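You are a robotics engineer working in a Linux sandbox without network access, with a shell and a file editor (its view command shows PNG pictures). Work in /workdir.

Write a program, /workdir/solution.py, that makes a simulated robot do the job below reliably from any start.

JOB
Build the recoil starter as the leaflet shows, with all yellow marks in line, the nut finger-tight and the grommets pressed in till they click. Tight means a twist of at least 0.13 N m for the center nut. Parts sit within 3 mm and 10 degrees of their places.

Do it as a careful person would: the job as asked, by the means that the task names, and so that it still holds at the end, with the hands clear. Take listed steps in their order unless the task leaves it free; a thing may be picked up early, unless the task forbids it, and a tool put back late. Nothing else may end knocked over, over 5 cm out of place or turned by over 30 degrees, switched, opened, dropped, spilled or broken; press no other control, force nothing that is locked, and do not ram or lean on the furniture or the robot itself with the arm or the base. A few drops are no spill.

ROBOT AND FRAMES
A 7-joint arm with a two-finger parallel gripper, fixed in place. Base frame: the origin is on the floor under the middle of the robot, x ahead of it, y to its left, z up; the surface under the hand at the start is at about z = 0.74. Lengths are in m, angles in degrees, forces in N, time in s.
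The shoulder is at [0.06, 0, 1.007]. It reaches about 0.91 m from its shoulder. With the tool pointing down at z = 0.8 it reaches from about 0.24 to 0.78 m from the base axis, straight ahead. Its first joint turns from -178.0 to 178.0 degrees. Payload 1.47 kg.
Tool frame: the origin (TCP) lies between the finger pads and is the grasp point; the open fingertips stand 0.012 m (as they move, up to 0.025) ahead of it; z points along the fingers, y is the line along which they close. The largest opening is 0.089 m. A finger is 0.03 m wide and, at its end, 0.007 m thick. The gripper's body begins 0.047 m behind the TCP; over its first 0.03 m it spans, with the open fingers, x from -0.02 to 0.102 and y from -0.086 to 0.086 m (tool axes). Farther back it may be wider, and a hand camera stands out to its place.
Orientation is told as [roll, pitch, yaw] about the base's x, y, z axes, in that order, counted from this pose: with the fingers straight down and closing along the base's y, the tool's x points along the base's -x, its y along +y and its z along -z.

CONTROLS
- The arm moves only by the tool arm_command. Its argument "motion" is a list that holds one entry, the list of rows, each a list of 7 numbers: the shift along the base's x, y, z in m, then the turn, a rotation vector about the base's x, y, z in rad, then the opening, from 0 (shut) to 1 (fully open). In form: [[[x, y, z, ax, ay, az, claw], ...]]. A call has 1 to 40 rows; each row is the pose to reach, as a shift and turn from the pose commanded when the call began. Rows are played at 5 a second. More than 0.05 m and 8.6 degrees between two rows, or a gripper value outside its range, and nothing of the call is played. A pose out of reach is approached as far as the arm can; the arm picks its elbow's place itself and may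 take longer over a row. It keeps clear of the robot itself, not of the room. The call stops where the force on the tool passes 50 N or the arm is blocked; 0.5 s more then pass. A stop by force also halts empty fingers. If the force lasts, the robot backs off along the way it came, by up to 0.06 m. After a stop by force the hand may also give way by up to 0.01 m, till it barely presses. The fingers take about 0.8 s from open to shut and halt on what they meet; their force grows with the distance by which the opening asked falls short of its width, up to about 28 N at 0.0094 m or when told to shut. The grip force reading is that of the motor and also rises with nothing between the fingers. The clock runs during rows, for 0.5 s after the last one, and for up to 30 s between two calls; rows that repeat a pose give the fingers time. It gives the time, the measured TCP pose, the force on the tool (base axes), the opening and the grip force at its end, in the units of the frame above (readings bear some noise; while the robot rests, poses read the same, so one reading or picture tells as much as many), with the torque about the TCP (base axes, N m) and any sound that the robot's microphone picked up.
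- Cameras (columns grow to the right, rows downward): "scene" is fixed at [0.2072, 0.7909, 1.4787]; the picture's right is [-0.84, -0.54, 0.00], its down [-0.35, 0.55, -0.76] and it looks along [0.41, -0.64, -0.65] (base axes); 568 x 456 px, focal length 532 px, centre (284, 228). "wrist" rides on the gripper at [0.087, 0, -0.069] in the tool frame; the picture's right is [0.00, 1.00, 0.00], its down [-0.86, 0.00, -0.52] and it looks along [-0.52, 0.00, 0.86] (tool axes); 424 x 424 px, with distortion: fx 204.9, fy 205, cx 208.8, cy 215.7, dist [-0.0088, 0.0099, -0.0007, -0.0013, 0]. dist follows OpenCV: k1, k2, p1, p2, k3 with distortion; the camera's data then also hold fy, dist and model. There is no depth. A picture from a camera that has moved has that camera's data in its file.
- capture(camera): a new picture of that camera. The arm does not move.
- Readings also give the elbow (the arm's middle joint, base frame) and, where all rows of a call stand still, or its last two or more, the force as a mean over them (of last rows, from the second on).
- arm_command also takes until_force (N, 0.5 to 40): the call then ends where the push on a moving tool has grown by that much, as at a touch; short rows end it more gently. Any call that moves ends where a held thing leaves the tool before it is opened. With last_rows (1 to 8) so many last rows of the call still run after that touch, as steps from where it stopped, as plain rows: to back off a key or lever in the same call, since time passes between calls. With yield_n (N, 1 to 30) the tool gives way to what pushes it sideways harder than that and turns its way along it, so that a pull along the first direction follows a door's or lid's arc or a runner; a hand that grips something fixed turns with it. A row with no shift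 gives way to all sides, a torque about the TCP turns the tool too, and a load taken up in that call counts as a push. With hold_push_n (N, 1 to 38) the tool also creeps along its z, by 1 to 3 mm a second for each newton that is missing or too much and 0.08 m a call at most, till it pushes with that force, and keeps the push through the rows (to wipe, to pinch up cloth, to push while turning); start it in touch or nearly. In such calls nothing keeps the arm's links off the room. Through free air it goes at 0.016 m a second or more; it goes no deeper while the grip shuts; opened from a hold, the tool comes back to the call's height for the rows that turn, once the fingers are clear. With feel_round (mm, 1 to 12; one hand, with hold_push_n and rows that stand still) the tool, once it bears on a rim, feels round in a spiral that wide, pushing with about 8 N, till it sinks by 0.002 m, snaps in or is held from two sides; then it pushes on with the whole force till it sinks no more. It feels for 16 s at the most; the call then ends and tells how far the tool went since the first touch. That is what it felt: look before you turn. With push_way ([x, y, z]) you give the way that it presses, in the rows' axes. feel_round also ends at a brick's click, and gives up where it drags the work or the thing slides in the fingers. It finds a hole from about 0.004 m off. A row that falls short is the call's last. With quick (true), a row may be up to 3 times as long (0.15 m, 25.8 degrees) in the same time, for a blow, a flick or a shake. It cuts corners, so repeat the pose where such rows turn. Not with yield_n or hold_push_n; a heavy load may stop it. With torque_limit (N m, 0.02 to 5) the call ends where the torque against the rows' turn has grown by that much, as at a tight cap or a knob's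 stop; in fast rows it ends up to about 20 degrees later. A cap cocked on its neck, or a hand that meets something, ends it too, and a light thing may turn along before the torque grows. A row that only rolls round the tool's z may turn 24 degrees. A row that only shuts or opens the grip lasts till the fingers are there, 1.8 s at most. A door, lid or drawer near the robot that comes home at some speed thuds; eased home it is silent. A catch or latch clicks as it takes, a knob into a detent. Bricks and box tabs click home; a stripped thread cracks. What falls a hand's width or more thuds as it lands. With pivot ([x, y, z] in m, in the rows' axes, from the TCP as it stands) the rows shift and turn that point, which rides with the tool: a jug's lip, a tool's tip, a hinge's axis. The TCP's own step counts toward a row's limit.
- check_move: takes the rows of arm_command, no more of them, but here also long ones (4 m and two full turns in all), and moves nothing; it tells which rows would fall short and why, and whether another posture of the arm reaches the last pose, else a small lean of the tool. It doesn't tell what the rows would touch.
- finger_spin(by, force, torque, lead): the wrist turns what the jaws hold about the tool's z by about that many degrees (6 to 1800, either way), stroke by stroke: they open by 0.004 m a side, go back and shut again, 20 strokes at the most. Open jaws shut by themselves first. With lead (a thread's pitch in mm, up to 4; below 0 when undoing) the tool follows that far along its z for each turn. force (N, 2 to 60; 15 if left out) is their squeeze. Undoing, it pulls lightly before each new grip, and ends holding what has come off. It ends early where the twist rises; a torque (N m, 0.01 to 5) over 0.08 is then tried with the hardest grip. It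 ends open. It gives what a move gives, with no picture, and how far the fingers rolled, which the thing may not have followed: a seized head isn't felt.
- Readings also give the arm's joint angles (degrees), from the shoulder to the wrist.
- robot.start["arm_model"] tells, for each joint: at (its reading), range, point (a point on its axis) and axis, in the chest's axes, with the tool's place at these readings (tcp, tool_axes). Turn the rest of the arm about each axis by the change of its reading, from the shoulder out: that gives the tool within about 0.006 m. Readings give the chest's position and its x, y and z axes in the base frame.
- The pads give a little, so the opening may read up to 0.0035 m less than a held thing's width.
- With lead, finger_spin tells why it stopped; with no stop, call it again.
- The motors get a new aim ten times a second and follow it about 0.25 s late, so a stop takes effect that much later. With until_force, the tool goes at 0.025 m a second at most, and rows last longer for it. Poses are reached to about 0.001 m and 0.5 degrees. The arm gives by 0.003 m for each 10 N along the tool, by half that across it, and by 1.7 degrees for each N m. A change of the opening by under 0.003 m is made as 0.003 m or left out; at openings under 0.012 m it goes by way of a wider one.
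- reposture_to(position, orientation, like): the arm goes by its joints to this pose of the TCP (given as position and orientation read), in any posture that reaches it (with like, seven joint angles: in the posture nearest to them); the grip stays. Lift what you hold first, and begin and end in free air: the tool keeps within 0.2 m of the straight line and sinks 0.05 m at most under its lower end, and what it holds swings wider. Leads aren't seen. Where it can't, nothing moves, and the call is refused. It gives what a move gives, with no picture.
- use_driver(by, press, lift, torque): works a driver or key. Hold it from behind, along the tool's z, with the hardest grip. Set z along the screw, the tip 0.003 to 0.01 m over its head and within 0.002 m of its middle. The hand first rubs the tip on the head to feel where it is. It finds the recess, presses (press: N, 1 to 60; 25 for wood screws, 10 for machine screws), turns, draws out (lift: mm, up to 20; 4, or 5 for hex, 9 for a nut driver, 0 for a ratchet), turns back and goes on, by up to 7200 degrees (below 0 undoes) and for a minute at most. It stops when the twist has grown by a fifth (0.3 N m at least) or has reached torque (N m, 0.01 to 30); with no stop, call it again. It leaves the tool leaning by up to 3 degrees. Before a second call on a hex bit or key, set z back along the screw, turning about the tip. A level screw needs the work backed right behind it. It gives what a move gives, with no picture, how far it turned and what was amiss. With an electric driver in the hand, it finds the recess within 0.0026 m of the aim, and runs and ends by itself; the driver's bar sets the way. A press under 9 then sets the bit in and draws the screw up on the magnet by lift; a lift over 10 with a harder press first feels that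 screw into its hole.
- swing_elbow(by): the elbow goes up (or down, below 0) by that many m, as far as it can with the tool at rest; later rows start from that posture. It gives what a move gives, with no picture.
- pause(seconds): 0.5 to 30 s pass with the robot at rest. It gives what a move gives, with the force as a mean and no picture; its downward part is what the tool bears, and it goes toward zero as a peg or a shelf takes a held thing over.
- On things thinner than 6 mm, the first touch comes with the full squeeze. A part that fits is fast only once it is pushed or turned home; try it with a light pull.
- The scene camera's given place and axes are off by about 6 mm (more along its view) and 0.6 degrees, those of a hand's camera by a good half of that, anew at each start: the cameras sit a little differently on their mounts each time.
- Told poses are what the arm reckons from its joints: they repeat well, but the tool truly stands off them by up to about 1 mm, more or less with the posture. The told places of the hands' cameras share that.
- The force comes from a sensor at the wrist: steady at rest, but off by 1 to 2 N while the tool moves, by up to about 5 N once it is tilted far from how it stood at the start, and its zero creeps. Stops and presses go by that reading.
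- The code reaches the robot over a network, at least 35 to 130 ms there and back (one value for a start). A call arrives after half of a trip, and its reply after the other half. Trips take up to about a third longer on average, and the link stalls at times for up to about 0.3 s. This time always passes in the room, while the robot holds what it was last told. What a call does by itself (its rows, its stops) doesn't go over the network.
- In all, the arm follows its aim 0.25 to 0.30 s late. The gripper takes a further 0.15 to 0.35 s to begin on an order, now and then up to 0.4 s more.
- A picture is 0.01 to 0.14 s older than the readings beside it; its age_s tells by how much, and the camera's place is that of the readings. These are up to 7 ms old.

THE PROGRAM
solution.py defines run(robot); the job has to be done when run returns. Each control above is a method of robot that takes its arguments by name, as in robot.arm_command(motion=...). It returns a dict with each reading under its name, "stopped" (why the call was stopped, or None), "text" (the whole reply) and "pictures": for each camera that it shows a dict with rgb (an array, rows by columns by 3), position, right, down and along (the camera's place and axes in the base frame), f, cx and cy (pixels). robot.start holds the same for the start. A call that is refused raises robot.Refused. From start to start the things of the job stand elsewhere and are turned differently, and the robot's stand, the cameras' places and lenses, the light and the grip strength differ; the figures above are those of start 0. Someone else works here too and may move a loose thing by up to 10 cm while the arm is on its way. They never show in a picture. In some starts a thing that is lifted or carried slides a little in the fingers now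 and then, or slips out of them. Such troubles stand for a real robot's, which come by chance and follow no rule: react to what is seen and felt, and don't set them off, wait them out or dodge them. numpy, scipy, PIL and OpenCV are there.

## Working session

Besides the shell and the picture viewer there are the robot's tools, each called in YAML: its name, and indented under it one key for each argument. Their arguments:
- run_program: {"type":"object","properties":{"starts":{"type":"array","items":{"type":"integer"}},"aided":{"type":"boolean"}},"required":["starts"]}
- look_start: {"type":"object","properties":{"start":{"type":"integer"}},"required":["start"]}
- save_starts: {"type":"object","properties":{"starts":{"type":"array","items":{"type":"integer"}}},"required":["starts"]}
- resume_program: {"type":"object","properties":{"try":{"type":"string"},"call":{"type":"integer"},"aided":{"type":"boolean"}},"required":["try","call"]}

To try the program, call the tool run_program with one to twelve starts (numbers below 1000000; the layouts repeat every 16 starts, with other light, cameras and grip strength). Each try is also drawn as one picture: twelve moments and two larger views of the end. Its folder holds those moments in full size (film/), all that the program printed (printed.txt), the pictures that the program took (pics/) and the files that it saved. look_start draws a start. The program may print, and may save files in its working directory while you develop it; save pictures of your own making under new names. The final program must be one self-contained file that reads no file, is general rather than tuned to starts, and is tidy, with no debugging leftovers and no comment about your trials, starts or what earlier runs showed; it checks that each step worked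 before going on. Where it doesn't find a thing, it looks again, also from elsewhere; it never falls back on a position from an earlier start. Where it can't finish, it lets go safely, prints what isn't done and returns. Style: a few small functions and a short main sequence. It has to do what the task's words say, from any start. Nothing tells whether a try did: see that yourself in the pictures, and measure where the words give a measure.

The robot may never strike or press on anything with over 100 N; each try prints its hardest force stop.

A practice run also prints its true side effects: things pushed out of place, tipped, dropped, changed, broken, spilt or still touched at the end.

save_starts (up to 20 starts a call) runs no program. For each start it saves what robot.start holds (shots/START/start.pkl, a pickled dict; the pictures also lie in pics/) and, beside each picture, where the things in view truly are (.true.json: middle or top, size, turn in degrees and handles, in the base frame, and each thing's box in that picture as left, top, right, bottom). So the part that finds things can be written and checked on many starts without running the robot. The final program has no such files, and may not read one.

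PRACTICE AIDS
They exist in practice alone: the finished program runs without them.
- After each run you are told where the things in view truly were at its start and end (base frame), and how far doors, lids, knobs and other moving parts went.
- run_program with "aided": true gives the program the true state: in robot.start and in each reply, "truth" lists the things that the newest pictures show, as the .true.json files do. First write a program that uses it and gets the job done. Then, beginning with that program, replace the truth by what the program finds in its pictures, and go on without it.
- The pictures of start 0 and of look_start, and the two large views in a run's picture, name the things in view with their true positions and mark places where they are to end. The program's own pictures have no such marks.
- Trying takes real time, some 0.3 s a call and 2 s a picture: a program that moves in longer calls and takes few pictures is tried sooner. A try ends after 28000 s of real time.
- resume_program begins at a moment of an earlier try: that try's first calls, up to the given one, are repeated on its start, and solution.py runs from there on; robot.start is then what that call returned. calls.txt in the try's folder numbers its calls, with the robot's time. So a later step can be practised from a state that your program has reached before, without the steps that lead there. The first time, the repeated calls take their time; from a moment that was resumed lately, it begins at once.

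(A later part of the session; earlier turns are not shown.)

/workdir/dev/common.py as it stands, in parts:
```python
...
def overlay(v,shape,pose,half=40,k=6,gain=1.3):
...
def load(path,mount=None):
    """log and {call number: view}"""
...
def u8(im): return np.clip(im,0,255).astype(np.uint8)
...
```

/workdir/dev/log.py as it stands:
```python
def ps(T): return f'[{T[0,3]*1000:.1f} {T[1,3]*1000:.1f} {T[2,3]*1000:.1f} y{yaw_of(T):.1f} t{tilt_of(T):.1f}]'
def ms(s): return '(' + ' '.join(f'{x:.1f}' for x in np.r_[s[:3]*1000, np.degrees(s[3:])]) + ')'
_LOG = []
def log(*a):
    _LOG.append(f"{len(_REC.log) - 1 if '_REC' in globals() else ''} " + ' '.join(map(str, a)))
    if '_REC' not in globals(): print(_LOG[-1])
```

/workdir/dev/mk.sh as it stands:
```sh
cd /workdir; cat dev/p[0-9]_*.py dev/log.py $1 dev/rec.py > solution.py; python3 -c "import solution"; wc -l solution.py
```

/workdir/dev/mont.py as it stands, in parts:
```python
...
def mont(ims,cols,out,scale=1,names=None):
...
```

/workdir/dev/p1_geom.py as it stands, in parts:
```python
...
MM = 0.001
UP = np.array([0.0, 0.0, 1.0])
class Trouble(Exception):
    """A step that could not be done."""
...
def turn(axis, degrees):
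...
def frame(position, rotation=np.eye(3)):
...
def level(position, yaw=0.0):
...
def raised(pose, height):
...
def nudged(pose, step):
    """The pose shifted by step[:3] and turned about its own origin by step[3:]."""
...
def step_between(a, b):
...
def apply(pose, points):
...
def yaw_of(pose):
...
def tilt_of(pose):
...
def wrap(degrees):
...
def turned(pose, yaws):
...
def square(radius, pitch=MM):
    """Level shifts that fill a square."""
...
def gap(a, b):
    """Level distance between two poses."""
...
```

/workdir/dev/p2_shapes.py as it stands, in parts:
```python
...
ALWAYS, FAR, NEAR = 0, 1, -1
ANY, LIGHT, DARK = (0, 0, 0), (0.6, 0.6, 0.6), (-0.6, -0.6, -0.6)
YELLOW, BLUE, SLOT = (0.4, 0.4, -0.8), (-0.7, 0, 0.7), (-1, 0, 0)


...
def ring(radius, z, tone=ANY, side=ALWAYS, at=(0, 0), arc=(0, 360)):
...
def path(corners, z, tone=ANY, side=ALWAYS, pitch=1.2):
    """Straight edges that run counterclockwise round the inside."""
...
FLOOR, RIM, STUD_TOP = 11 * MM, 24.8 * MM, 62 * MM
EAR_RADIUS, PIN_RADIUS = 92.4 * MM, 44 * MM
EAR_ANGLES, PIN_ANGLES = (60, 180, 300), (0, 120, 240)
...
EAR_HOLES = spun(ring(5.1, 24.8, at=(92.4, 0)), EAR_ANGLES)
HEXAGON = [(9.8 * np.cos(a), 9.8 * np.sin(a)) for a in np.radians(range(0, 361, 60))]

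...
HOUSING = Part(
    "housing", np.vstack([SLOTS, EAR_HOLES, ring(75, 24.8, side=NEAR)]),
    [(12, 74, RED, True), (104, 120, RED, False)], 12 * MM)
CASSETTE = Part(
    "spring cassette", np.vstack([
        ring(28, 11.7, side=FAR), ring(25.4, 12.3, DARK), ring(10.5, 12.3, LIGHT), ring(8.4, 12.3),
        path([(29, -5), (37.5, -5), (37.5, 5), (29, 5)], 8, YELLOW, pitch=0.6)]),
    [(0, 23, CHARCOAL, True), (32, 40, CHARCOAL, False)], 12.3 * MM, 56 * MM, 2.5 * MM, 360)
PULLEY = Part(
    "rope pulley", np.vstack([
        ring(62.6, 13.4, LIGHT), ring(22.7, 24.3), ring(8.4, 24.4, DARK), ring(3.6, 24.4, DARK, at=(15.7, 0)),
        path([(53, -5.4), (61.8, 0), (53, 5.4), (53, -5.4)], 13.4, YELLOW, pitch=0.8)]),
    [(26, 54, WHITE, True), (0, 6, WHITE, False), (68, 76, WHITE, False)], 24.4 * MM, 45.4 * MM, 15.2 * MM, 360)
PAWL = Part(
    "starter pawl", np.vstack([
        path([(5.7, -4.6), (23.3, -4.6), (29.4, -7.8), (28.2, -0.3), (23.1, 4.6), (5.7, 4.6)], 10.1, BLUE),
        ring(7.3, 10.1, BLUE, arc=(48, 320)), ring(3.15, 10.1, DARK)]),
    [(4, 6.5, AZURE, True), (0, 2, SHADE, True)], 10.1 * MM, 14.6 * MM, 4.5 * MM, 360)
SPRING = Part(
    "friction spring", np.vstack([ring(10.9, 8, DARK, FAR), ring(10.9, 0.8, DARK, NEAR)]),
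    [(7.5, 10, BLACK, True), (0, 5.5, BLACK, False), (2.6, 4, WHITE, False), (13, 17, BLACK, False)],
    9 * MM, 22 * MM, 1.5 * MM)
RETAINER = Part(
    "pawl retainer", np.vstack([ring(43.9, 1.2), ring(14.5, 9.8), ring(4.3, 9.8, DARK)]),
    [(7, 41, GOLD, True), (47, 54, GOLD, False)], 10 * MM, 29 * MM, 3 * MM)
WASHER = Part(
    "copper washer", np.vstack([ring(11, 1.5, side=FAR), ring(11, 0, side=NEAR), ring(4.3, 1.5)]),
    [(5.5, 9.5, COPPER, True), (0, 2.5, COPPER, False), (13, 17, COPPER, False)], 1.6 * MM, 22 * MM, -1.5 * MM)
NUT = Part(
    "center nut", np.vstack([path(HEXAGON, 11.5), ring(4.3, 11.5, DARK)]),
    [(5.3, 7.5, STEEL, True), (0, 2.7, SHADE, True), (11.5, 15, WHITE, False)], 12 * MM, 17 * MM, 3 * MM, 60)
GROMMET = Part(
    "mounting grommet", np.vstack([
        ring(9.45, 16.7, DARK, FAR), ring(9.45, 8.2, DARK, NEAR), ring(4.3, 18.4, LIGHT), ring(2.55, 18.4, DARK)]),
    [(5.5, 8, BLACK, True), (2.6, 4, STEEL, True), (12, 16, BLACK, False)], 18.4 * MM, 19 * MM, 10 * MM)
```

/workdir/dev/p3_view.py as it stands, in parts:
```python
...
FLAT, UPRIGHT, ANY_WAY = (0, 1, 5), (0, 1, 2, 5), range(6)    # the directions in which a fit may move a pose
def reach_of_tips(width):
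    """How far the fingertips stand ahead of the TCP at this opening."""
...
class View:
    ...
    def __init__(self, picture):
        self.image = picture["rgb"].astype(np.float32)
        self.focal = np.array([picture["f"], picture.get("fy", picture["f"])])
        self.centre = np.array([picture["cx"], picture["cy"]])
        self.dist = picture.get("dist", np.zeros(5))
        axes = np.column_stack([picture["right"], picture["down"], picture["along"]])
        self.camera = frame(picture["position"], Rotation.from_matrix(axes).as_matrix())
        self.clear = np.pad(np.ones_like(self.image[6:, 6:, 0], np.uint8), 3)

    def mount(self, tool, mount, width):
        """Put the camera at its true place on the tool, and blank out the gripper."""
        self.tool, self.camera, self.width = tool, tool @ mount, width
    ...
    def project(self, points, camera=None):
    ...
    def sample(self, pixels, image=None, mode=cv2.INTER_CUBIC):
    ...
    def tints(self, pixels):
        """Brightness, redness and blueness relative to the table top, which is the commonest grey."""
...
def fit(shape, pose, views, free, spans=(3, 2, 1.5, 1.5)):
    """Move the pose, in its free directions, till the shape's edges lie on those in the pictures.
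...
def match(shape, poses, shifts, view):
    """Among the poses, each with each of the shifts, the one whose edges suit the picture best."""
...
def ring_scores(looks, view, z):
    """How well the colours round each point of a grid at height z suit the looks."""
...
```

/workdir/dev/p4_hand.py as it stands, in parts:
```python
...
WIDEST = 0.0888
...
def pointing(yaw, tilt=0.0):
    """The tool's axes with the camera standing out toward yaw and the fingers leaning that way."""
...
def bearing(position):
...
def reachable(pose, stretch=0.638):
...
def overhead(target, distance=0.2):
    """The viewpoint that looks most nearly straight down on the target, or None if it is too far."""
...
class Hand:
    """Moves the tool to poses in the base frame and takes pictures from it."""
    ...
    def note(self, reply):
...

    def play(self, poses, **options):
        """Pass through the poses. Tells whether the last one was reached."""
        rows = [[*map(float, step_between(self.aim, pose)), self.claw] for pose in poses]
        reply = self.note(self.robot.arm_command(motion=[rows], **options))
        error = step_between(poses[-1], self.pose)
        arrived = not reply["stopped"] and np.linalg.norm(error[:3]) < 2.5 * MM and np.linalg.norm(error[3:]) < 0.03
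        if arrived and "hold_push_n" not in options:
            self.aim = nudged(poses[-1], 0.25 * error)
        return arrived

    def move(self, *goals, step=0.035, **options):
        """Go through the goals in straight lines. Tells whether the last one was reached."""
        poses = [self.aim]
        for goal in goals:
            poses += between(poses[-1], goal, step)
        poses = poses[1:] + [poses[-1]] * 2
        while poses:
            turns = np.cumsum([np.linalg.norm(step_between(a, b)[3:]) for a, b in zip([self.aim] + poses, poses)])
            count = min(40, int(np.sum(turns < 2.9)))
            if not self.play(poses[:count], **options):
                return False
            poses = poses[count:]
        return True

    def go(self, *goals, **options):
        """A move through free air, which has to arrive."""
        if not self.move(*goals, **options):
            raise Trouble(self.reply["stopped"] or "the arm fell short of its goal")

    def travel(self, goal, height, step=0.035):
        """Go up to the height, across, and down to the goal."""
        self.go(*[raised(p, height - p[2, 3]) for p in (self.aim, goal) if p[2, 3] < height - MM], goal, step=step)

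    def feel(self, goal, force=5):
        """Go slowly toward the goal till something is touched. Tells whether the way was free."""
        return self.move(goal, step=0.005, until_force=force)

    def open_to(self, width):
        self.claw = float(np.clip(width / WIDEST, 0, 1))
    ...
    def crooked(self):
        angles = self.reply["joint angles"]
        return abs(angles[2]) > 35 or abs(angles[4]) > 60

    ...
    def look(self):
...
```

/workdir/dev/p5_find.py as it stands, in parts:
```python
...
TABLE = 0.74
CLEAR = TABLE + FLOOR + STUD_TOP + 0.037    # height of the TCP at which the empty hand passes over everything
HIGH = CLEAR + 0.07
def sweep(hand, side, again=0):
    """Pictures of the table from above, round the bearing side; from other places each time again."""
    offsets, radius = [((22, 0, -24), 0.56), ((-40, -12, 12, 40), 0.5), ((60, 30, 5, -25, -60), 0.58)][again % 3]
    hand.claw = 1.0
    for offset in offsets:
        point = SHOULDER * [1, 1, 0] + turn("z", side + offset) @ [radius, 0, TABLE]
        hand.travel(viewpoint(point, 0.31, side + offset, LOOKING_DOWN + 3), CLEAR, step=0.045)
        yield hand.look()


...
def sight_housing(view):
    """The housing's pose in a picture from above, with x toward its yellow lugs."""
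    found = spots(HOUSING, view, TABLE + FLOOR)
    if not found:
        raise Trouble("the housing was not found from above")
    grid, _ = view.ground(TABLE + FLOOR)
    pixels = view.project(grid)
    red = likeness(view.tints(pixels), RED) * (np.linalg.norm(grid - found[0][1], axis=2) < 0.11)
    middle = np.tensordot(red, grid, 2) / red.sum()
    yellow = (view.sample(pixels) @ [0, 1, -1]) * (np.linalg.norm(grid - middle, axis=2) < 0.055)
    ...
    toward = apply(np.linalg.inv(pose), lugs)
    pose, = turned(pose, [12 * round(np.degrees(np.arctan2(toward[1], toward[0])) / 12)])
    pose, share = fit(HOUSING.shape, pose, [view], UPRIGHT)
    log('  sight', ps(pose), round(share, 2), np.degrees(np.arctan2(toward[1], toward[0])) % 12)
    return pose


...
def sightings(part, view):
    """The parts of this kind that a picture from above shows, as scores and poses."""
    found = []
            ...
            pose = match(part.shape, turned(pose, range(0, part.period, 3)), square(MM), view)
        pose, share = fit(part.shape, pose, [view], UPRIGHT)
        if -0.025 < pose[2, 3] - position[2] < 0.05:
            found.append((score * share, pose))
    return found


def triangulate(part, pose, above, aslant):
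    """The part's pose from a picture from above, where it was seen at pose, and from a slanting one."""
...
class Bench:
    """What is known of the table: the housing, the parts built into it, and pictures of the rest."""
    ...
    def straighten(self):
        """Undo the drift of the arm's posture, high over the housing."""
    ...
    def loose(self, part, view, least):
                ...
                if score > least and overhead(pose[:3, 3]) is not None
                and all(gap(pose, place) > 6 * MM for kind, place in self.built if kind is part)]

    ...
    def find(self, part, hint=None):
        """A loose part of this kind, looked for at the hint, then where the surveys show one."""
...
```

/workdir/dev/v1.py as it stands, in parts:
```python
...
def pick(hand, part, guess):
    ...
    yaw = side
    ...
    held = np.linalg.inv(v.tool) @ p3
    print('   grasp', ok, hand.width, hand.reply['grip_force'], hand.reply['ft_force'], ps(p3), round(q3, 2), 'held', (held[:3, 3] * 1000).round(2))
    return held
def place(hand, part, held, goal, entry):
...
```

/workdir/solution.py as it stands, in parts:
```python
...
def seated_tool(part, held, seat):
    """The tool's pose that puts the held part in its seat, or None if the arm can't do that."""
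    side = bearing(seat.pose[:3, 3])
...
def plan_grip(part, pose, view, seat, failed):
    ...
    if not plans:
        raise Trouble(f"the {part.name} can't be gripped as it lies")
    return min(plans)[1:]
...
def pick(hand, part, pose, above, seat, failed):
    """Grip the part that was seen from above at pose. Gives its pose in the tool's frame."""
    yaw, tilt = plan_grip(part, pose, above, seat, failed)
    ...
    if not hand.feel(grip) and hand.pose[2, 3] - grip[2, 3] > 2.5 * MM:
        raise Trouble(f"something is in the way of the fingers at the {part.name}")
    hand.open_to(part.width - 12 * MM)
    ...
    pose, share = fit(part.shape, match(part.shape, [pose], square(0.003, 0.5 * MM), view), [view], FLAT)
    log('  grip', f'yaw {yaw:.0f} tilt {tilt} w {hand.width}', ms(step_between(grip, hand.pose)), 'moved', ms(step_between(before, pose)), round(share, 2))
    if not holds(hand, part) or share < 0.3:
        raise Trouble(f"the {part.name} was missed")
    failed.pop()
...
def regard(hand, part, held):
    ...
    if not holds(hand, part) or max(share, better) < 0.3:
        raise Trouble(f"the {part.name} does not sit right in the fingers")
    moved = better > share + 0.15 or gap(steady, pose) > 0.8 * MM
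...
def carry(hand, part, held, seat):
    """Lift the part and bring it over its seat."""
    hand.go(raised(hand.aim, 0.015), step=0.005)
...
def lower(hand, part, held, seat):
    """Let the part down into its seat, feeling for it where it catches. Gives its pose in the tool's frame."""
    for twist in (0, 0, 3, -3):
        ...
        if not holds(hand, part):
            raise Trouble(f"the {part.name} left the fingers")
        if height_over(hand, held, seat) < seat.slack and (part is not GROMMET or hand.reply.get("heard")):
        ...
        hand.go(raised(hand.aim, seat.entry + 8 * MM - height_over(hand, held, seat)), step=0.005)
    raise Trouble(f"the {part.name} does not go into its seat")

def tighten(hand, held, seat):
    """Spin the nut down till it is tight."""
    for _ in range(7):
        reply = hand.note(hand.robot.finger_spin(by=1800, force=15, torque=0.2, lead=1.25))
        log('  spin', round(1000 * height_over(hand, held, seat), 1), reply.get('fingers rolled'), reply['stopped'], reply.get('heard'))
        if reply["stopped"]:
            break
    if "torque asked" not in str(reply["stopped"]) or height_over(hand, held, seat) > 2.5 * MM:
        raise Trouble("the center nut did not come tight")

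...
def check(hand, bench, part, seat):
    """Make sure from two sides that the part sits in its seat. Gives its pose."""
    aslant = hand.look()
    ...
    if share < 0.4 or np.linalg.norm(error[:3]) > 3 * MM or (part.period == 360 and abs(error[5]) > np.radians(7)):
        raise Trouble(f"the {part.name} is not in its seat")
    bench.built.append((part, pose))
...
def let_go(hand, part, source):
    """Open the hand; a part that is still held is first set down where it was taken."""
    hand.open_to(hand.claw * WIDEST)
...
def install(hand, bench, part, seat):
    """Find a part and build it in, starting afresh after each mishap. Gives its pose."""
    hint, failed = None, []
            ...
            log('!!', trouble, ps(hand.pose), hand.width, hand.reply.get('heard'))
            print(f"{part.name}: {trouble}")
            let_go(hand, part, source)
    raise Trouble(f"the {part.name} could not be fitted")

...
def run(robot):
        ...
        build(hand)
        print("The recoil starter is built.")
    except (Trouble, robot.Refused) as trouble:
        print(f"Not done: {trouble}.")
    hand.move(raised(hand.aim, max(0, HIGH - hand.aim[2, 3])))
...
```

```bash
cd /workdir && python3 - <<'E'
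def sub(f,a,b):
    s=open(f).read(); assert s.count(a)==1,(f,a,s.count(a)); open(f,'w').write(s.replace(a,b))
f='dev/p5_find.py'
sub(f,'''    pose, = turned(pose, [12 * round(np.degrees(np.arctan2(toward[1], toward[0])) / 12)])
    pose, share = fit(HOUSING.shape, pose, [view], UPRIGHT)
    log('  sight', ps(pose), round(share, 2), np.degrees(np.arctan2(toward[1], toward[0])) % 12)
    return pose
''','''    slots = round(np.degrees(np.arctan2(toward[1], toward[0])) / 12) + np.array([-1, 0, 1])
    return max((fit(HOUSING.shape, p, [view], UPRIGHT) for p in turned(pose, 12 * slots)), key=lambda f: f[1])[0]
''')
sub(f,'''        pose, share = fit(part.shape, pose, [view], UPRIGHT)
        if -0.025 < pose[2, 3] - position[2] < 0.05:
            found.append((score * share, pose))
''','''        fitted, share = fit(part.shape, pose, [view], UPRIGHT)
        found.append((score * share, fitted) if -0.025 < fitted[2, 3] - pose[2, 3] < 0.06 else (score * share / 2, pose))
''')
sub(f,'''                and all(gap(pose, place) > 6 * MM for kind, place in self.built if kind is part)]''',
'''                and all(gap(pose, seat.pose) > 8 * MM for seat in self.built if seat.part is part)]''')
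f='dev/p2_shapes.py'
sub(f,'''YELLOW, BLUE, SLOT = (0.4, 0.4, -0.8), (-0.7, 0, 0.7), (-1, 0, 0)''','''YELLOW, BLUE, SLOT = (0.4, 0.4, -0.8), (-0.7, 0, 0.7), (-1, 0, 0)
REDDER, GREENER = (0.9, -0.9, 0), (-0.9, 0.9, 0)''')
sub(f,'''        path([(5.7, -4.6), (23.3, -4.6), (29.4, -7.8), (28.2, -0.3), (23.1, 4.6), (5.7, 4.6)], 10.1, BLUE),
        ring(7.3, 10.1, BLUE, arc=(48, 320)), ring(3.15, 10.1, DARK)]),''','''        path([(5.7, -4.6), TOOTH[0]], 10.1, BLUE), path(TOOTH, 10.1, BLUE, FAR), path(TOOTH, 0, BLUE, NEAR),
        path([TOOTH[-1], (5.7, 4.6)], 10.1, BLUE), ring(7.3, 10.1, BLUE, FAR, arc=(48, 320)),
        ring(7.3, 0, BLUE, NEAR, arc=(48, 320)), ring(3.15, 10.1, DARK)]),''')
sub(f,'''HEXAGON = ''','''TOOTH = [(23.3, -4.6), (29.4, -7.8), (28.2, -0.3), (23.1, 4.6)]
HEXAGON = ''')
sub(f,'''    "copper washer", np.vstack([ring(11, 1.5, side=FAR), ring(11, 0, side=NEAR), ring(4.3, 1.5)]),''',
'''    "copper washer", np.vstack([
        ring(11, 1.8, REDDER, FAR), ring(11, 1, REDDER, NEAR), ring(4.3, 1.8, GREENER, NEAR), ring(4.3, 1, GREENER, FAR)]),''')
sub(f,"1.6 * MM, 22 * MM, -1.5 * MM)","1.8 * MM, 22 * MM, -3.5 * MM)")
f='dev/p4_hand.py'
s=open(f).read()
a=s.index('    def play('); b=s.index('    def move(')
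s=s[:a]+'''    def at(self, pose):
        error = step_between(pose, self.pose)
        return np.linalg.norm(error[:3]) < 2 * MM and np.linalg.norm(error[3:]) < 0.03

    def play(self, poses, **options):
        """Pass through the poses. Tells whether that went without a stop."""
        rows = [[*map(float, step_between(self.aim, pose)), self.claw] for pose in poses]
        stopped = self.note(self.robot.arm_command(motion=[rows], **options))["stopped"]
        if not stopped and self.at(poses[-1]):
            self.aim = nudged(poses[-1], 0.35 * step_between(poses[-1], self.pose))
        return not stopped

'''+s[b:]
a=s.index('    def go('); b=s.index('    def feel(')
s=s[:a]+'''    def go(self, *goals, **options):
        """A move through free air, which has to arrive."""
        for route in (goals, goals[-1:], goals[-1:]):
            if not self.move(*route, **options):
                raise Trouble(f"the arm {self.reply['stopped']}")
            if self.at(goals[-1]):
                return
        raise Trouble("the arm fell short of its goal")

    def travel(self, goal, height, step=0.035):
        """Go up to the height, across, and down to the goal."""
        self.go(*[raised(p, height - p[2, 3]) for p in (self.aim, goal) if p[2, 3] < height - MM], goal, step=step)

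'''+s[b:]
s=s.replace('''"""Go through the goals in straight lines. Tells whether the last one was reached."""''','''"""Go through the goals in straight lines. Tells whether that went without a stop."""''')
open(f,'w').write(s)
s=open('dev/p5_find.py').read().replace('step=0.045','step=0.04'); open('dev/p5_find.py','w').write(s)
E
cat > dev/p6_steps.py <<'E'
# ---------------------------------------------------------------- taking a part

PLAY = 5 * MM       # room between each open finger and the part
HOVER = 0.03


@dataclass
class Seat:
    part: Part
    place: np.ndarray           # where the part belongs
    entry: float                # height over that at which it meets its post, pin or hole
    slack: float = 4.5 * MM     # height from which it may be let go
    carrier: "Seat" = None      # the seat of the turning part that this seat is on
    seen: np.ndarray = None     # where the part was last seen, once it is built in

    @property
    def pose(self):
        """Where the seat is now."""
        return self.carrier.seen @ np.linalg.inv(self.carrier.place) @ self.place if self.carrier else self.place


def grip_pose(part, pose, yaw, tilt, shift):
    """The tool's pose at the part, with the fingers shifted along their width."""
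    axes, lean = pointing(yaw, tilt), np.radians(tilt)
    tips = pose[:3, 3] + turn("z", yaw) @ [shift * np.cos(lean), 0, part.tips + 15 * MM * np.sin(lean)]
    return frame(tips - reach_of_tips(part.width) * axes[:, 2], axes)


def grips(part, pose):
    """The yaws and shifts with which the part can be held. One that leans is taken from its low side."""
    shifts = (0, -10 * MM, 10 * MM) if part is WASHER else (0,)
    if tilt_of(pose) > 8:
        downhill = np.degrees(np.arctan2(pose[1, 2], pose[0, 2]))
        return [(downhill, shifts[-1]), (downhill + 180, -shifts[-1])]
    if part.period and part is not PULLEY:
        return [(yaw_of(pose) + yaw, 0) for yaw in range(0, 360, 60 if part is NUT else 180)]
    return [(bearing(pose[:3, 3]) + yaw, shift) for yaw in range(-90, 91, 10) for shift in shifts]


def clutter(part, grip, view):
    """How much the picture shows where the fingertips would go."""
    points = np.array([(x * MM, side * (part.width / 2 + y * MM), reach_of_tips(part.width))
                       for x in range(-16, 17) for y in range(3, 14) for side in (1, -1)])
    return np.sqrt(np.mean(view.sample(view.project(apply(grip, points)), view.edges) ** 2))


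def seated_tool(held, seat):
    """The tool's pose that puts the held part in its seat, or None if the arm can't do that."""
    side = bearing(seat.pose[:3, 3])
    poses = turned(seat.pose, [0] if seat.part.period == 360 else range(0, 360, 5))
    tools = [tool for tool in poses @ np.linalg.inv(held) if reachable(tool) and reachable(raised(tool, 0.07))]
    return min(tools, key=lambda tool: abs(wrap(yaw_of(tool) - side)), default=None)


def plan_grip(seat, pose, view, failed):
    """The best grip that reaches both the part and its seat, and is unlike those that failed."""
    part, side, plans = seat.part, bearing(pose[:3, 3]), []
    for yaw, shift in grips(part, pose):
        for tilt in range(46):
            tool = grip_pose(part, pose, yaw, tilt, shift or min(1, tilt / 12) * 11 * MM)
            if reachable(tool) and reachable(raised(tool, 0.1)):
                if seated_tool(np.linalg.inv(tool) @ pose, seat) is not None:
                    repeats = sum(np.cos(np.radians(yaw - yaw_of(other))) ** 4 for other in failed
                                  if gap(tool, other) < 6 * MM)
                    mess = clutter(part, grip_pose(part, pose, yaw, 0, shift), view)
                    plans.append((mess + 0.002 * tilt + 0.00004 * abs(wrap(yaw - side)) + abs(shift) + 0.05 * repeats, tool))
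                break
    if not plans:
        raise Trouble(f"the {part.name} can't be gripped as it lies")
    return min(plans, key=lambda plan: plan[0])[1]


def holds(hand, part):
    return -3 * MM < hand.width - part.width < 2 * MM


def pick(hand, seat, pose, above, failed):
    """Grip the part that was seen from above at pose. Gives its pose in the tool's frame."""
    part = seat.part
    hover = raised(plan_grip(seat, pose, above, failed), HOVER + max(0, TABLE - pose[2, 3]))
    hand.claw = (part.width + 2 * PLAY) / WIDEST
    hand.travel(raised(hover, max(0, CLEAR - hover[2, 3])), CLEAR)
    hand.feel(hover)
    pose = triangulate(part, pose, above, hand.look())
    grip = plan_grip(seat, pose, above, failed)
    failed.append(grip)
    hand.go(raised(grip, max(HOVER - 5 * MM, hand.aim[2, 3] - grip[2, 3])), step=0.01)
    if not hand.feel(grip) and hand.pose[2, 3] - grip[2, 3] > max(2.5 * MM, MM - part.tips):
        raise Trouble(f"something is in the way of the fingers at the {part.name}")
    hand.open_to(part.width - 12 * MM)
    view = hand.look()
    held = np.linalg.inv(view.tool) @ pose
    log('  grip', ps(grip), f'w {hand.width}', ms(step_between(grip, hand.pose)), 'held', np.round(held[:3, 3] * 1000, 1))
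    held[1, 3] = 0
    if not holds(hand, part):
        raise Trouble(f"the {part.name} was missed")
    failed.pop()
    return held


# ---------------------------------------------------------------- fitting a part

def regard(hand, part, held):
    """The part's pose in the tool's frame, measured anew in case it has slid down or turned in the fingers."""
    view = hand.look()
    pose = view.tool @ held
    guess = match(part.shape, turned(pose, range(-8, 9, 2) if part.period else [0]), np.outer(np.arange(-10, 5), UP * MM), view)
    slid, share = fit(part.shape, guess, [view], (2, 5) if part.period else (2,))
    free, best = fit(part.shape, slid, [view], FLAT)
    log('  hand', hand.width, ms(step_between(pose, slid)), round(share, 2), ms(step_between(slid, free)), round(best, 2))
    if not holds(hand, part) or share < 0.15:
        raise Trouble(f"the {part.name} does not sit right in the fingers")
    return np.linalg.inv(view.tool) @ slid


def height_over(hand, held, seat):
    return (hand.pose @ held)[2, 3] - seat.pose[2, 3]


def carry(hand, held, seat):
    """Lift the part and bring it over its seat."""
    hand.go(raised(hand.aim, 0.015), step=0.005)
    tool = seated_tool(held, seat)
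    if tool is None:
        raise Trouble(f"the {seat.part.name} can't be brought to its seat as it is held")
    hand.travel(raised(tool, seat.entry + 0.012), tool[2, 3] - seat.pose[2, 3] + CLEAR - 0.022, step=0.025)


def lower(hand, held, seat):
    """Let the part down into its seat, feeling for it where it catches. Gives its pose in the tool's frame."""
    part = seat.part
    for twist in (0, 3, -3):
        held = regard(hand, part, held)
        yaw = yaw_of(seat.pose) + twist if part.period == 360 else yaw_of(hand.pose @ held)
        tool = level(seat.pose[:3, 3], yaw) @ np.linalg.inv(held)
        hand.go(raised(tool, seat.entry + 5 * MM), step=0.01)
        hand.feel(raised(tool, -4 * MM))
        log('  down', ms(step_between(tool, hand.pose)), hand.width, hand.reply['ft_force'], hand.reply.get('heard'))
        for _ in range(2):
            if height_over(hand, held, seat) > seat.slack or (part is GROMMET and not hand.reply.get("heard")):
                hand.play([hand.aim] * 5, hold_push_n=25 if part is GROMMET else 8, feel_round=4, push_way=[0, 0, -1])
                log('  felt', ms(step_between(tool, hand.pose)), hand.width, hand.reply.get('heard'), hand.reply['stopped'][17:60] if hand.reply['stopped'] else None)
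        if not holds(hand, part):
            raise Trouble(f"the {part.name} left the fingers")
        if height_over(hand, held, seat) < seat.slack and (part is not GROMMET or hand.reply.get("heard")):
            return held
        hand.go(raised(hand.aim, seat.entry + 8 * MM - height_over(hand, held, seat)), step=0.005)
    raise Trouble(f"the {part.name} does not go into its seat")


def align(hand, held, seat):
    """With the pawl on its pin, turn the pulley back in line with the marks."""
    pose = hand.pose @ held
    if gap(pose, seat.place) > 1.5 * MM:
        hand.feel(raised(seat.place, pose[2, 3] - seat.place[2, 3]) @ np.linalg.inv(held))
        log('  align', ms(step_between(seat.place, hand.pose @ held)), hand.reply['stopped'])


def tighten(hand, held, seat):
    """Spin the nut down till it is tight."""
    for _ in range(7):
        reply = hand.note(hand.robot.finger_spin(by=1800, force=15, torque=0.2, lead=1.25))
        log('  spin', round(1000 * height_over(hand, held, seat), 1), reply.get('fingers rolled'), reply['stopped'], reply.get('heard'))
        if reply["stopped"]:
            break
    if "torque asked" not in str(reply["stopped"]) or height_over(hand, held, seat) > 4 * MM:
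        raise Trouble("the center nut did not come tight")


def release(hand, part):
    hand.open_to(part.width + 2 * PLAY - 2 * MM)
    hand.move(raised(hand.aim, HOVER), step=0.01)


def check(hand, seat):
    """Make sure from two sides that the part sits in its seat."""
    part, aslant = seat.part, hand.look()
    hand.claw = 1.0
    hand.travel(raised(overhead(seat.pose[:3, 3] * [1, 1, 0] + (TABLE + 0.025) * UP), 0.01), CLEAR)
    above = hand.look()
    if seat.carrier:
        pose = match(PULLEY.shape, turned(seat.carrier.seen, range(-20, 21)), square(MM), above)
        seat.carrier.seen, share = fit(PULLEY.shape, pose, [above], FLAT)
        log('  pulley', ms(step_between(seat.carrier.place, seat.carrier.seen)), round(share, 2))
    pose = match(part.shape, turned(seat.pose, range(0, 60, 4) if part is NUT else [0]), square(0.002), above)
    seat.seen, share = fit(part.shape, pose, [above, aslant], UPRIGHT)
    error = step_between(seat.pose, seat.seen)
    log('  check', ms(error), round(share, 2))
    if share < 0.35 or np.linalg.norm(error[:3]) > 3 * MM or (part.period == 360 and abs(error[5]) > np.radians(7)):
        raise Trouble(f"the {part.name} is not in its seat")


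def let_go(hand, part, source):
    """Open the hand; a part that is still held is first set down where it was taken."""
    hand.open_to(hand.claw * WIDEST)
    if source is not None and holds(hand, part):
        height = max(source[2, 3] + 0.09, CLEAR)
        hand.move(raised(hand.aim, max(0, height - hand.aim[2, 3])), raised(source, height - source[2, 3]), step=0.025)
        hand.feel(source)
    if hand.claw < 1:
        release(hand, part)


def install(hand, bench, seat):
    """Find a part and build it in, starting afresh after each mishap."""
    part, hint, failed = seat.part, None, []
    for _ in range(6):
        log('==', part.name, hand.reply['time_s'], np.round(hand.reply['joint angles']).astype(int).tolist())
        source = None
        try:
            bench.straighten()
            hint, above = bench.find(part, hint)
            held = pick(hand, seat, hint, above, failed)
            source = hand.aim
            carry(hand, held, seat)
            held = lower(hand, held, seat)
            source, hint = None, seat.pose
            if seat.carrier:
                align(hand, held, seat)
            if part is NUT:
                tighten(hand, held, seat)
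            release(hand, part)
            check(hand, seat)
            bench.built.append(seat)
            return
        except Trouble as trouble:
            log('!!', trouble, ps(hand.pose), hand.width, hand.reply.get('heard'))
            print(f"{part.name}: {trouble}")
            let_go(hand, part, source)
    raise Trouble(f"the {part.name} could not be fitted")


# ---------------------------------------------------------------- the job

def seats(housing):
    """The seats of all parts, in the leaflet's order."""
    def on_post(part, height, slack=4.5 * MM):
        return Seat(part, raised(housing, height), STUD_TOP - height, slack)

    pulley = on_post(PULLEY, 12.3 * MM)
    pawls = [Seat(PAWL, pin @ level([PIN_RADIUS, 0, 0], 90), 9 * MM, carrier=pulley)
             for pin in turned(raised(pulley.place, 13 * MM), PIN_ANGLES)]
    grommets = [Seat(GROMMET, ear @ level([EAR_RADIUS, 0, 0]), 8 * MM)
                for ear in turned(raised(housing, RIM - 7.5 * MM), EAR_ANGLES)]
    return [on_post(CASSETTE, 0), pulley, *pawls, on_post(SPRING, 36.5 * MM), on_post(RETAINER, 39.3 * MM),
            on_post(WASHER, 49.2 * MM, 9 * MM), on_post(NUT, 51 * MM, 9.5 * MM), *grommets]


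def run(robot):
    hand = Hand(robot)
    try:
        bench = Bench(hand)
        for seat in seats(bench.housing):
            install(hand, bench, seat)
        print("The recoil starter is built.")
    except (Trouble, robot.Refused) as trouble:
        print(f"Not done: {trouble}.")
    hand.move(raised(hand.aim, max(0, HIGH - hand.aim[2, 3])))
E
python3 - <<'E'
f='/workdir/dev/p3_view.py'
s=open(f).read()
s=s.replace('''        self.clear = np.pad(np.ones_like(self.image[6:, 6:, 0], np.uint8), 3)
''','''        self.clear = np.pad(np.ones_like(self.image[6:, 6:, 0], np.uint8), 3)
        grey = cv2.GaussianBlur(np.log(self.image.mean(axis=2) + 8), (0, 0), 0.8)
        self.edges = np.hypot(cv2.Sobel(grey, -1, 1, 0), cv2.Sobel(grey, -1, 0, 1)) / 8
''')
open(f,'w').write(s)
E
sh dev/mk.sh; cat > /tmp/a.py <<'E'
exec(open('/workdir/dev/common.py').read())
import re
S=seats(level([.64,.2,.751],180)); seat=[s for s in S if s.part is WASHER][0]
for r in sorted(glob.glob('runs/008_*')):
    N=open(r+'/notes.txt').read().split('\n'); L,V=None,None
    for a,b in zip(N,N[1:]):
        if 'seen copper' in a and ' tri ' in b:
            if V is None: L,V=load(r)
            va,vb=V[int(a.split()[0])],V[int(b.split()[0])]
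            sc,p=max(sightings(WASHER,va),key=lambda s:s[0])
            q=triangulate(WASHER,p,va,vb)
            g=plan_grip(seat,q,va,[])
            print(r,round(sc,2),ps(p),ps(q),'grip',ps(g),[round(clutter(WASHER,grip_pose(WASHER,q,y,0,s),va),3) for y,s in [(0,0),(90,0),(90,.01),(90,-.01),(45,0)]])
L,V=load('runs/008_start47')
for k in sorted(V):
    if k<30 or 166<k<210:
        print(k,[(round(s,2),ps(p)) for s,p in sightings(WASHER,V[k])])
E
python3 /tmp/a.py | grep -v " tri " | cut -c1-220
```

```text
946 solution.py
runs/008_start33 0.99 [554.9 444.7 752.6 y-0.0 t0.0] [554.9 444.7 756.5 y0.2 t0.0] grip [554.9 444.7 778.1 y-8.1 t180.0] [np.float32(0.025), np.float32(0.034), np.float32(0.027), np.float32(0.033), np.float32(0.032)]
runs/008_start35 0.99 [555.3 444.8 753.8 y-0.0 t0.0] [555.3 445.0 756.9 y0.1 t0.0] grip [555.3 445.0 778.5 y1.9 t180.0] [np.float32(0.022), np.float32(0.031), np.float32(0.026), np.float32(0.029), np.float32(0.03)]
runs/008_start38 0.69 [555.1 444.6 752.8 y-0.0 t0.0] [555.1 444.8 756.2 y0.2 t0.0] grip [555.1 444.8 777.9 y-8.1 t180.0] [np.float32(0.031), np.float32(0.044), np.float32(0.036), np.float32(0.042), np.float32(0.042)]
runs/008_start44 0.98 [556.0 443.9 752.9 y-0.0 t0.0] [556.0 444.0 756.9 y0.3 t0.0] grip [556.0 444.0 778.6 y1.8 t180.0] [np.float32(0.025), np.float32(0.036), np.float32(0.03), np.float32(0.034), np.float32(0.033)]
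runs/008_start44 0.99 [555.3 442.9 752.6 y-0.0 t0.0] [555.4 443.0 756.7 y0.2 t0.0] grip [555.4 443.0 778.4 y1.8 t180.0] [np.float32(0.025), np.float32(0.036), np.float32(0.031), np.float32(0.034), np.float32(0.033)]
runs/008_start44 0.97 [552.1 441.0 752.8 y-0.0 t0.0] [552.1 440.9 756.3 y0.2 t0.0] grip [552.1 440.9 777.9 y1.9 t180.0] [np.float32(0.027), np.float32(0.04), np.float32(0.037), np.float32(0.039), np.float32(0.04)]
runs/008_start44 0.99 [552.5 441.0 753.1 y-0.0 t0.0] [552.4 441.0 756.3 y0.3 t0.0] grip [552.4 441.0 777.9 y1.8 t180.0] [np.float32(0.026), np.float32(0.039), np.float32(0.036), np.float32(0.037), np.float32(0.038)]
runs/008_start44 0.97 [557.2 428.1 744.5 y0.0 t0.0] [557.2 428.2 748.7 y0.3 t0.0] grip [557.2 428.2 770.4 y90.7 t180.0] [np.float32(0.133), np.float32(0.036), np.float32(0.037), np.float32(0.03), np.float32(0.111)]Traceback (most recent call last):
  File "/tmp/a.py", line 11, in <module>
    q=triangulate(WASHER,p,va,vb)
  File "/workdir/dev/p5_find.py", line 105, in triangulate
    raise Trouble(f"the {part.name} is not where it was seen")
Trouble: the copper washer is not where it was seen
```

```bash
cd /workdir && sed -i 's/+ abs(shift) + 0.05/+ abs(shift) \/ 2 + 0.05/' dev/p6_steps.py && cat > /tmp/a.py <<'E'
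exec(open('/workdir/dev/common.py').read())
L,V=load('runs/008_start47')
ims=[]
for a,b in [(213,215),(222,224),(231,233)]:
    va,vb=V[a],V[b]
    sc,p=max(sightings(WASHER,va),key=lambda s:s[0]); print(sc,ps(p))
    try: q=triangulate(WASHER,p,va,vb)
    except Trouble as t: print(t)
    q=frame([.558,.4575,.7522],turn('x',-25))
    q,sh=fit(WASHER.shape,q,[va,vb],ANY_WAY); print(ps(q),sh,[fit(WASHER.shape,q,[v],FLAT,(1.5,))[1] for v in (va,vb)])
    ims+=[overlay(v,WASHER.shape,q,25,8,1.1) for v in (va,vb)]
mont(ims,3,'/tmp/m.png',1)
for k in sorted(V):
    if 16<k<30 or 166<k<210:
        print(k,[(round(s,2),ps(p)) for s,p in sightings(WASHER,V[k])])
E
python3 /tmp/a.py | cut -c1-220
```

```text
0.6560983250386312 [558.2 457.9 739.8 y0.0 t0.0]
   tri [558.0 457.8 750.8 y0.1 t0.0] 0.44 lean [557.9 457.6 753.2 y3.2 t27.6] 0.66
[558.1 457.5 753.1 y1.5 t28.0] 0.6559814780950546 [0.8245669335126877, 0.5239438652992248]
0.5903880071494743 [558.4 458.0 739.8 y0.0 t0.0]
   tri [558.4 457.2 749.7 y0.1 t0.0] 0.4 lean [558.4 457.3 752.7 y-2.6 t28.4] 0.58
the copper washer is not where it was seen
[558.3 457.2 752.8 y-0.6 t30.1] 0.5726462662220002 [0.8848118513822556, 0.29401042908430103]
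0.6341359933349922 [558.4 457.7 737.8 y0.0 t0.0]
   tri [558.3 458.4 751.8 y0.2 t0.0] 0.32 lean [558.1 457.3 752.3 y3.3 t28.0] 0.62
the copper washer is not where it was seen
[558.2 457.3 752.4 y-1.8 t28.3] 0.6073991014622152 [0.9126737147569657, 0.30946943461894993]
19 [(0.1, '[573.9 186.7 746.9 y-0.0 t0.0]')]
21 [(0.1, '[558.0 202.5 742.8 y0.0 t0.0]')]
23 []
25 []
27 []
168 [(0.12, '[574.2 186.3 746.8 y-0.0 t0.0]')]
170 [(0.06, '[558.3 200.5 744.8 y0.0 t0.0]')]
172 []
174 []
176 []
178 []
180 [(0.11, '[561.1 214.3 739.4 y0.0 t0.0]')]
182 [(0.13, '[572.5 196.2 749.0 y-0.0 t0.0]')]
184 []
186 []
188 []
190 [(0.09, '[570.5 183.5 746.5 y-0.0 t0.0]')]
192 [(0.06, '[558.0 197.5 742.2 y0.0 t0.0]')]
194 []
196 []
198 []
200 []
203 [(0.12, '[573.9 185.8 747.2 y-0.0 t0.0]')]
205 [(0.08, '[558.3 201.0 742.6 y0.0 t0.0]'), (0.03, '[558.4 468.8 744.6 y0.0 t0.0]')]
207 []
209 []
```

View /tmp/m.png

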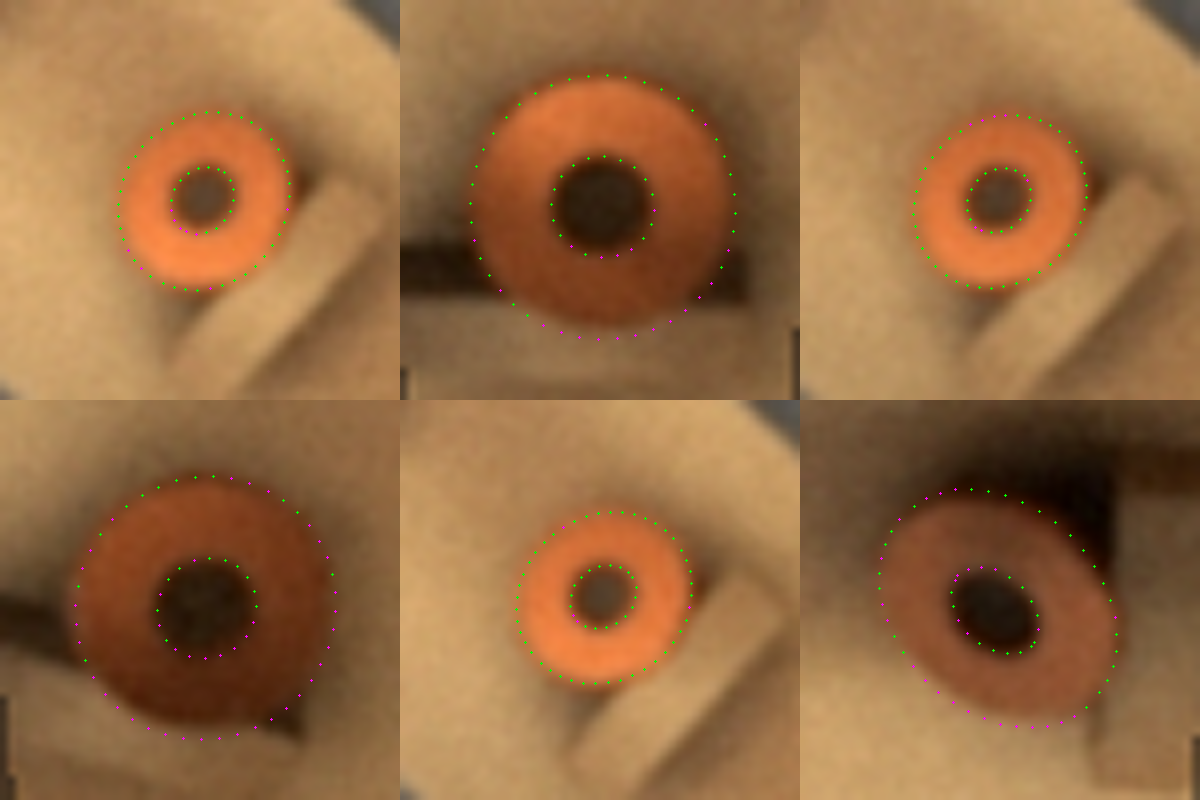

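```bash
cd /workdir && python3 - <<'E'
def sub(f,a,b):
    s=open(f).read(); assert s.count(a)==1,(f,a,s.count(a)); open(f,'w').write(s.replace(a,b))
f='dev/p2_shapes.py'
sub(f,'''np.vstack([
        ring(11, 1.8, REDDER, FAR), ring(11, 1, REDDER, NEAR), ring(4.3, 1.8, GREENER, NEAR), ring(4.3, 1, GREENER, FAR)]),''','np.vstack([ring(11, 2), ring(4.3, 2)]),')
sub(f,'''
REDDER, GREENER = (0.9, -0.9, 0), (-0.9, 0.9, 0)''','')
sub(f,"1.8 * MM, 22 * MM, -3.5 * MM)","2 * MM, 22 * MM, -3.5 * MM)")
E
cat > /tmp/a.py <<'E'
exec(open('/workdir/dev/common.py').read())
ims=[]
for r,p,ks in [('008_start47',[.558,.4575,.7535],[19,21,168,184,194,196,203,205,213]),('007_start31',[.558,.4575,.7535],[19,21]),('008_start33',[.555,.445,.7575],[19,21]),('008_start44',[.555,.445,.7575],[19,21]),('008_start38',[.555,.445,.7575],[19,21])]:
    L,V=load('runs/'+r)
    for k in ks:
        if k not in V: continue
        v=V[k]; c=v.project(np.array(p))
        if not (10<c[0]<414 and 10<c[1]<300): continue
        a=np.radians(np.arange(0,360,30)); ringp=lambda R: v.project(np.array(p)+R*np.c_[np.cos(a),np.sin(a),0*a])
        T=lambda R: v.tints(ringp(R))[0]
        sc,grid=ring_scores(WASHER.looks,v,TABLE+.007)
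        near=np.linalg.norm(v.project(grid)-c,axis=2)<4
        print(r,k,c.round(),'ring',np.median(T(.0075),0).round(2),T(.0075).min(0).round(2),T(.0075).max(0).round(2),'hole',np.median(T(.001),0).round(2),'out',np.median(T(.016),0).round(2),sc[near].max().round(2))
        ims.append(u8(cv2.resize(cv2.getRectSubPix(v.image,(40,40),tuple(map(float,c))),None,fx=7,fy=7,interpolation=cv2.INTER_CUBIC)))
mont(ims,5,'/tmp/m.png',1)
E
python3 /tmp/a.py | cut -c1-220
```

```text
008_start47 19 [193. 135.] ring [-0.79  0.66 -0.67] [-0.89  0.46 -0.83] [-0.35  0.75 -0.52] hole [-0.73  0.45 -0.45] out [ 0.03  0.26 -0.4 ] 0.08
008_start47 21 [ 16. 173.] ring [-0.44  0.46 -0.5 ] [-1.13  0.28 -0.95] [ 0.02  0.74 -0.35] hole [-1.28  0.7  -0.75] out [ 0.06  0.25 -0.37] 0.33
008_start47 168 [193. 135.] ring [-0.76  0.62 -0.71] [-0.93  0.44 -0.84] [-0.25  0.77 -0.47] hole [-0.78  0.45 -0.46] out [ 0.04  0.25 -0.4 ] 0.06
008_start47 184 [335. 113.] ring [-0.98  0.71 -0.86] [-1.1   0.47 -1.01] [-0.45  0.81 -0.51] hole [-1.02  0.52 -0.55] out [-0.03  0.28 -0.45] 0.2
008_start47 203 [193. 136.] ring [-0.73  0.62 -0.68] [-0.88  0.46 -0.83] [-0.3   0.73 -0.47] hole [-0.81  0.46 -0.46] out [ 0.04  0.26 -0.4 ] 0.05
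008_start47 205 [ 17. 174.] ring [-0.38  0.45 -0.49] [-0.95  0.3  -0.74] [ 0.01  0.69 -0.36] hole [-1.14  0.7  -0.77] out [ 0.09  0.26 -0.36] 0.38
008_start47 213 [205. 215.] ring [-0.07  0.59 -0.58] [-0.18  0.55 -0.59] [ 0.01  0.61 -0.54] hole [-0.66  0.31 -0.33] out [-0.01  0.26 -0.37] 0.78
008_start33 19 [199. 143.] ring [-0.49  0.63 -0.66] [-0.58  0.61 -0.7 ] [-0.44  0.66 -0.61] hole [ 0.13  0.23 -0.35] out [-0.12  0.28 -0.41] 0.98
008_start33 21 [ 28. 179.] ring [ 0.17  0.48 -0.49] [ 0.03  0.41 -0.55] [ 0.26  0.52 -0.43] hole [ 0.19  0.32 -0.4 ] out [ 0.04  0.27 -0.37] 0.84
008_start44 19 [200. 140.] ring [-0.53  0.69 -0.65] [-0.61  0.66 -0.69] [-0.46  0.71 -0.63] hole [ 0.09  0.25 -0.37] out [-0.17  0.28 -0.4 ] 0.98
008_start44 21 [ 27. 176.] ring [ 0.05  0.62 -0.55] [-0.04  0.6  -0.57] [ 0.1   0.63 -0.53] hole [ 0.14  0.26 -0.34] out [-0.06  0.29 -0.38] 0.89
008_start38 19 [202. 142.] ring [-0.7   0.71 -0.78] [-0.85  0.68 -0.94] [-0.62  0.77 -0.71] hole [-0.03  0.29 -0.38] out [-0.17  0.31 -0.4 ] 0.95
008_start38 21 [ 27. 177.] ring [-0.33  0.67 -0.66] [-0.52  0.64 -0.74] [-0.04  0.7  -0.57] hole [ 0.07  0.26 -0.36] out [-0.06  0.31 -0.43] 0.78
```

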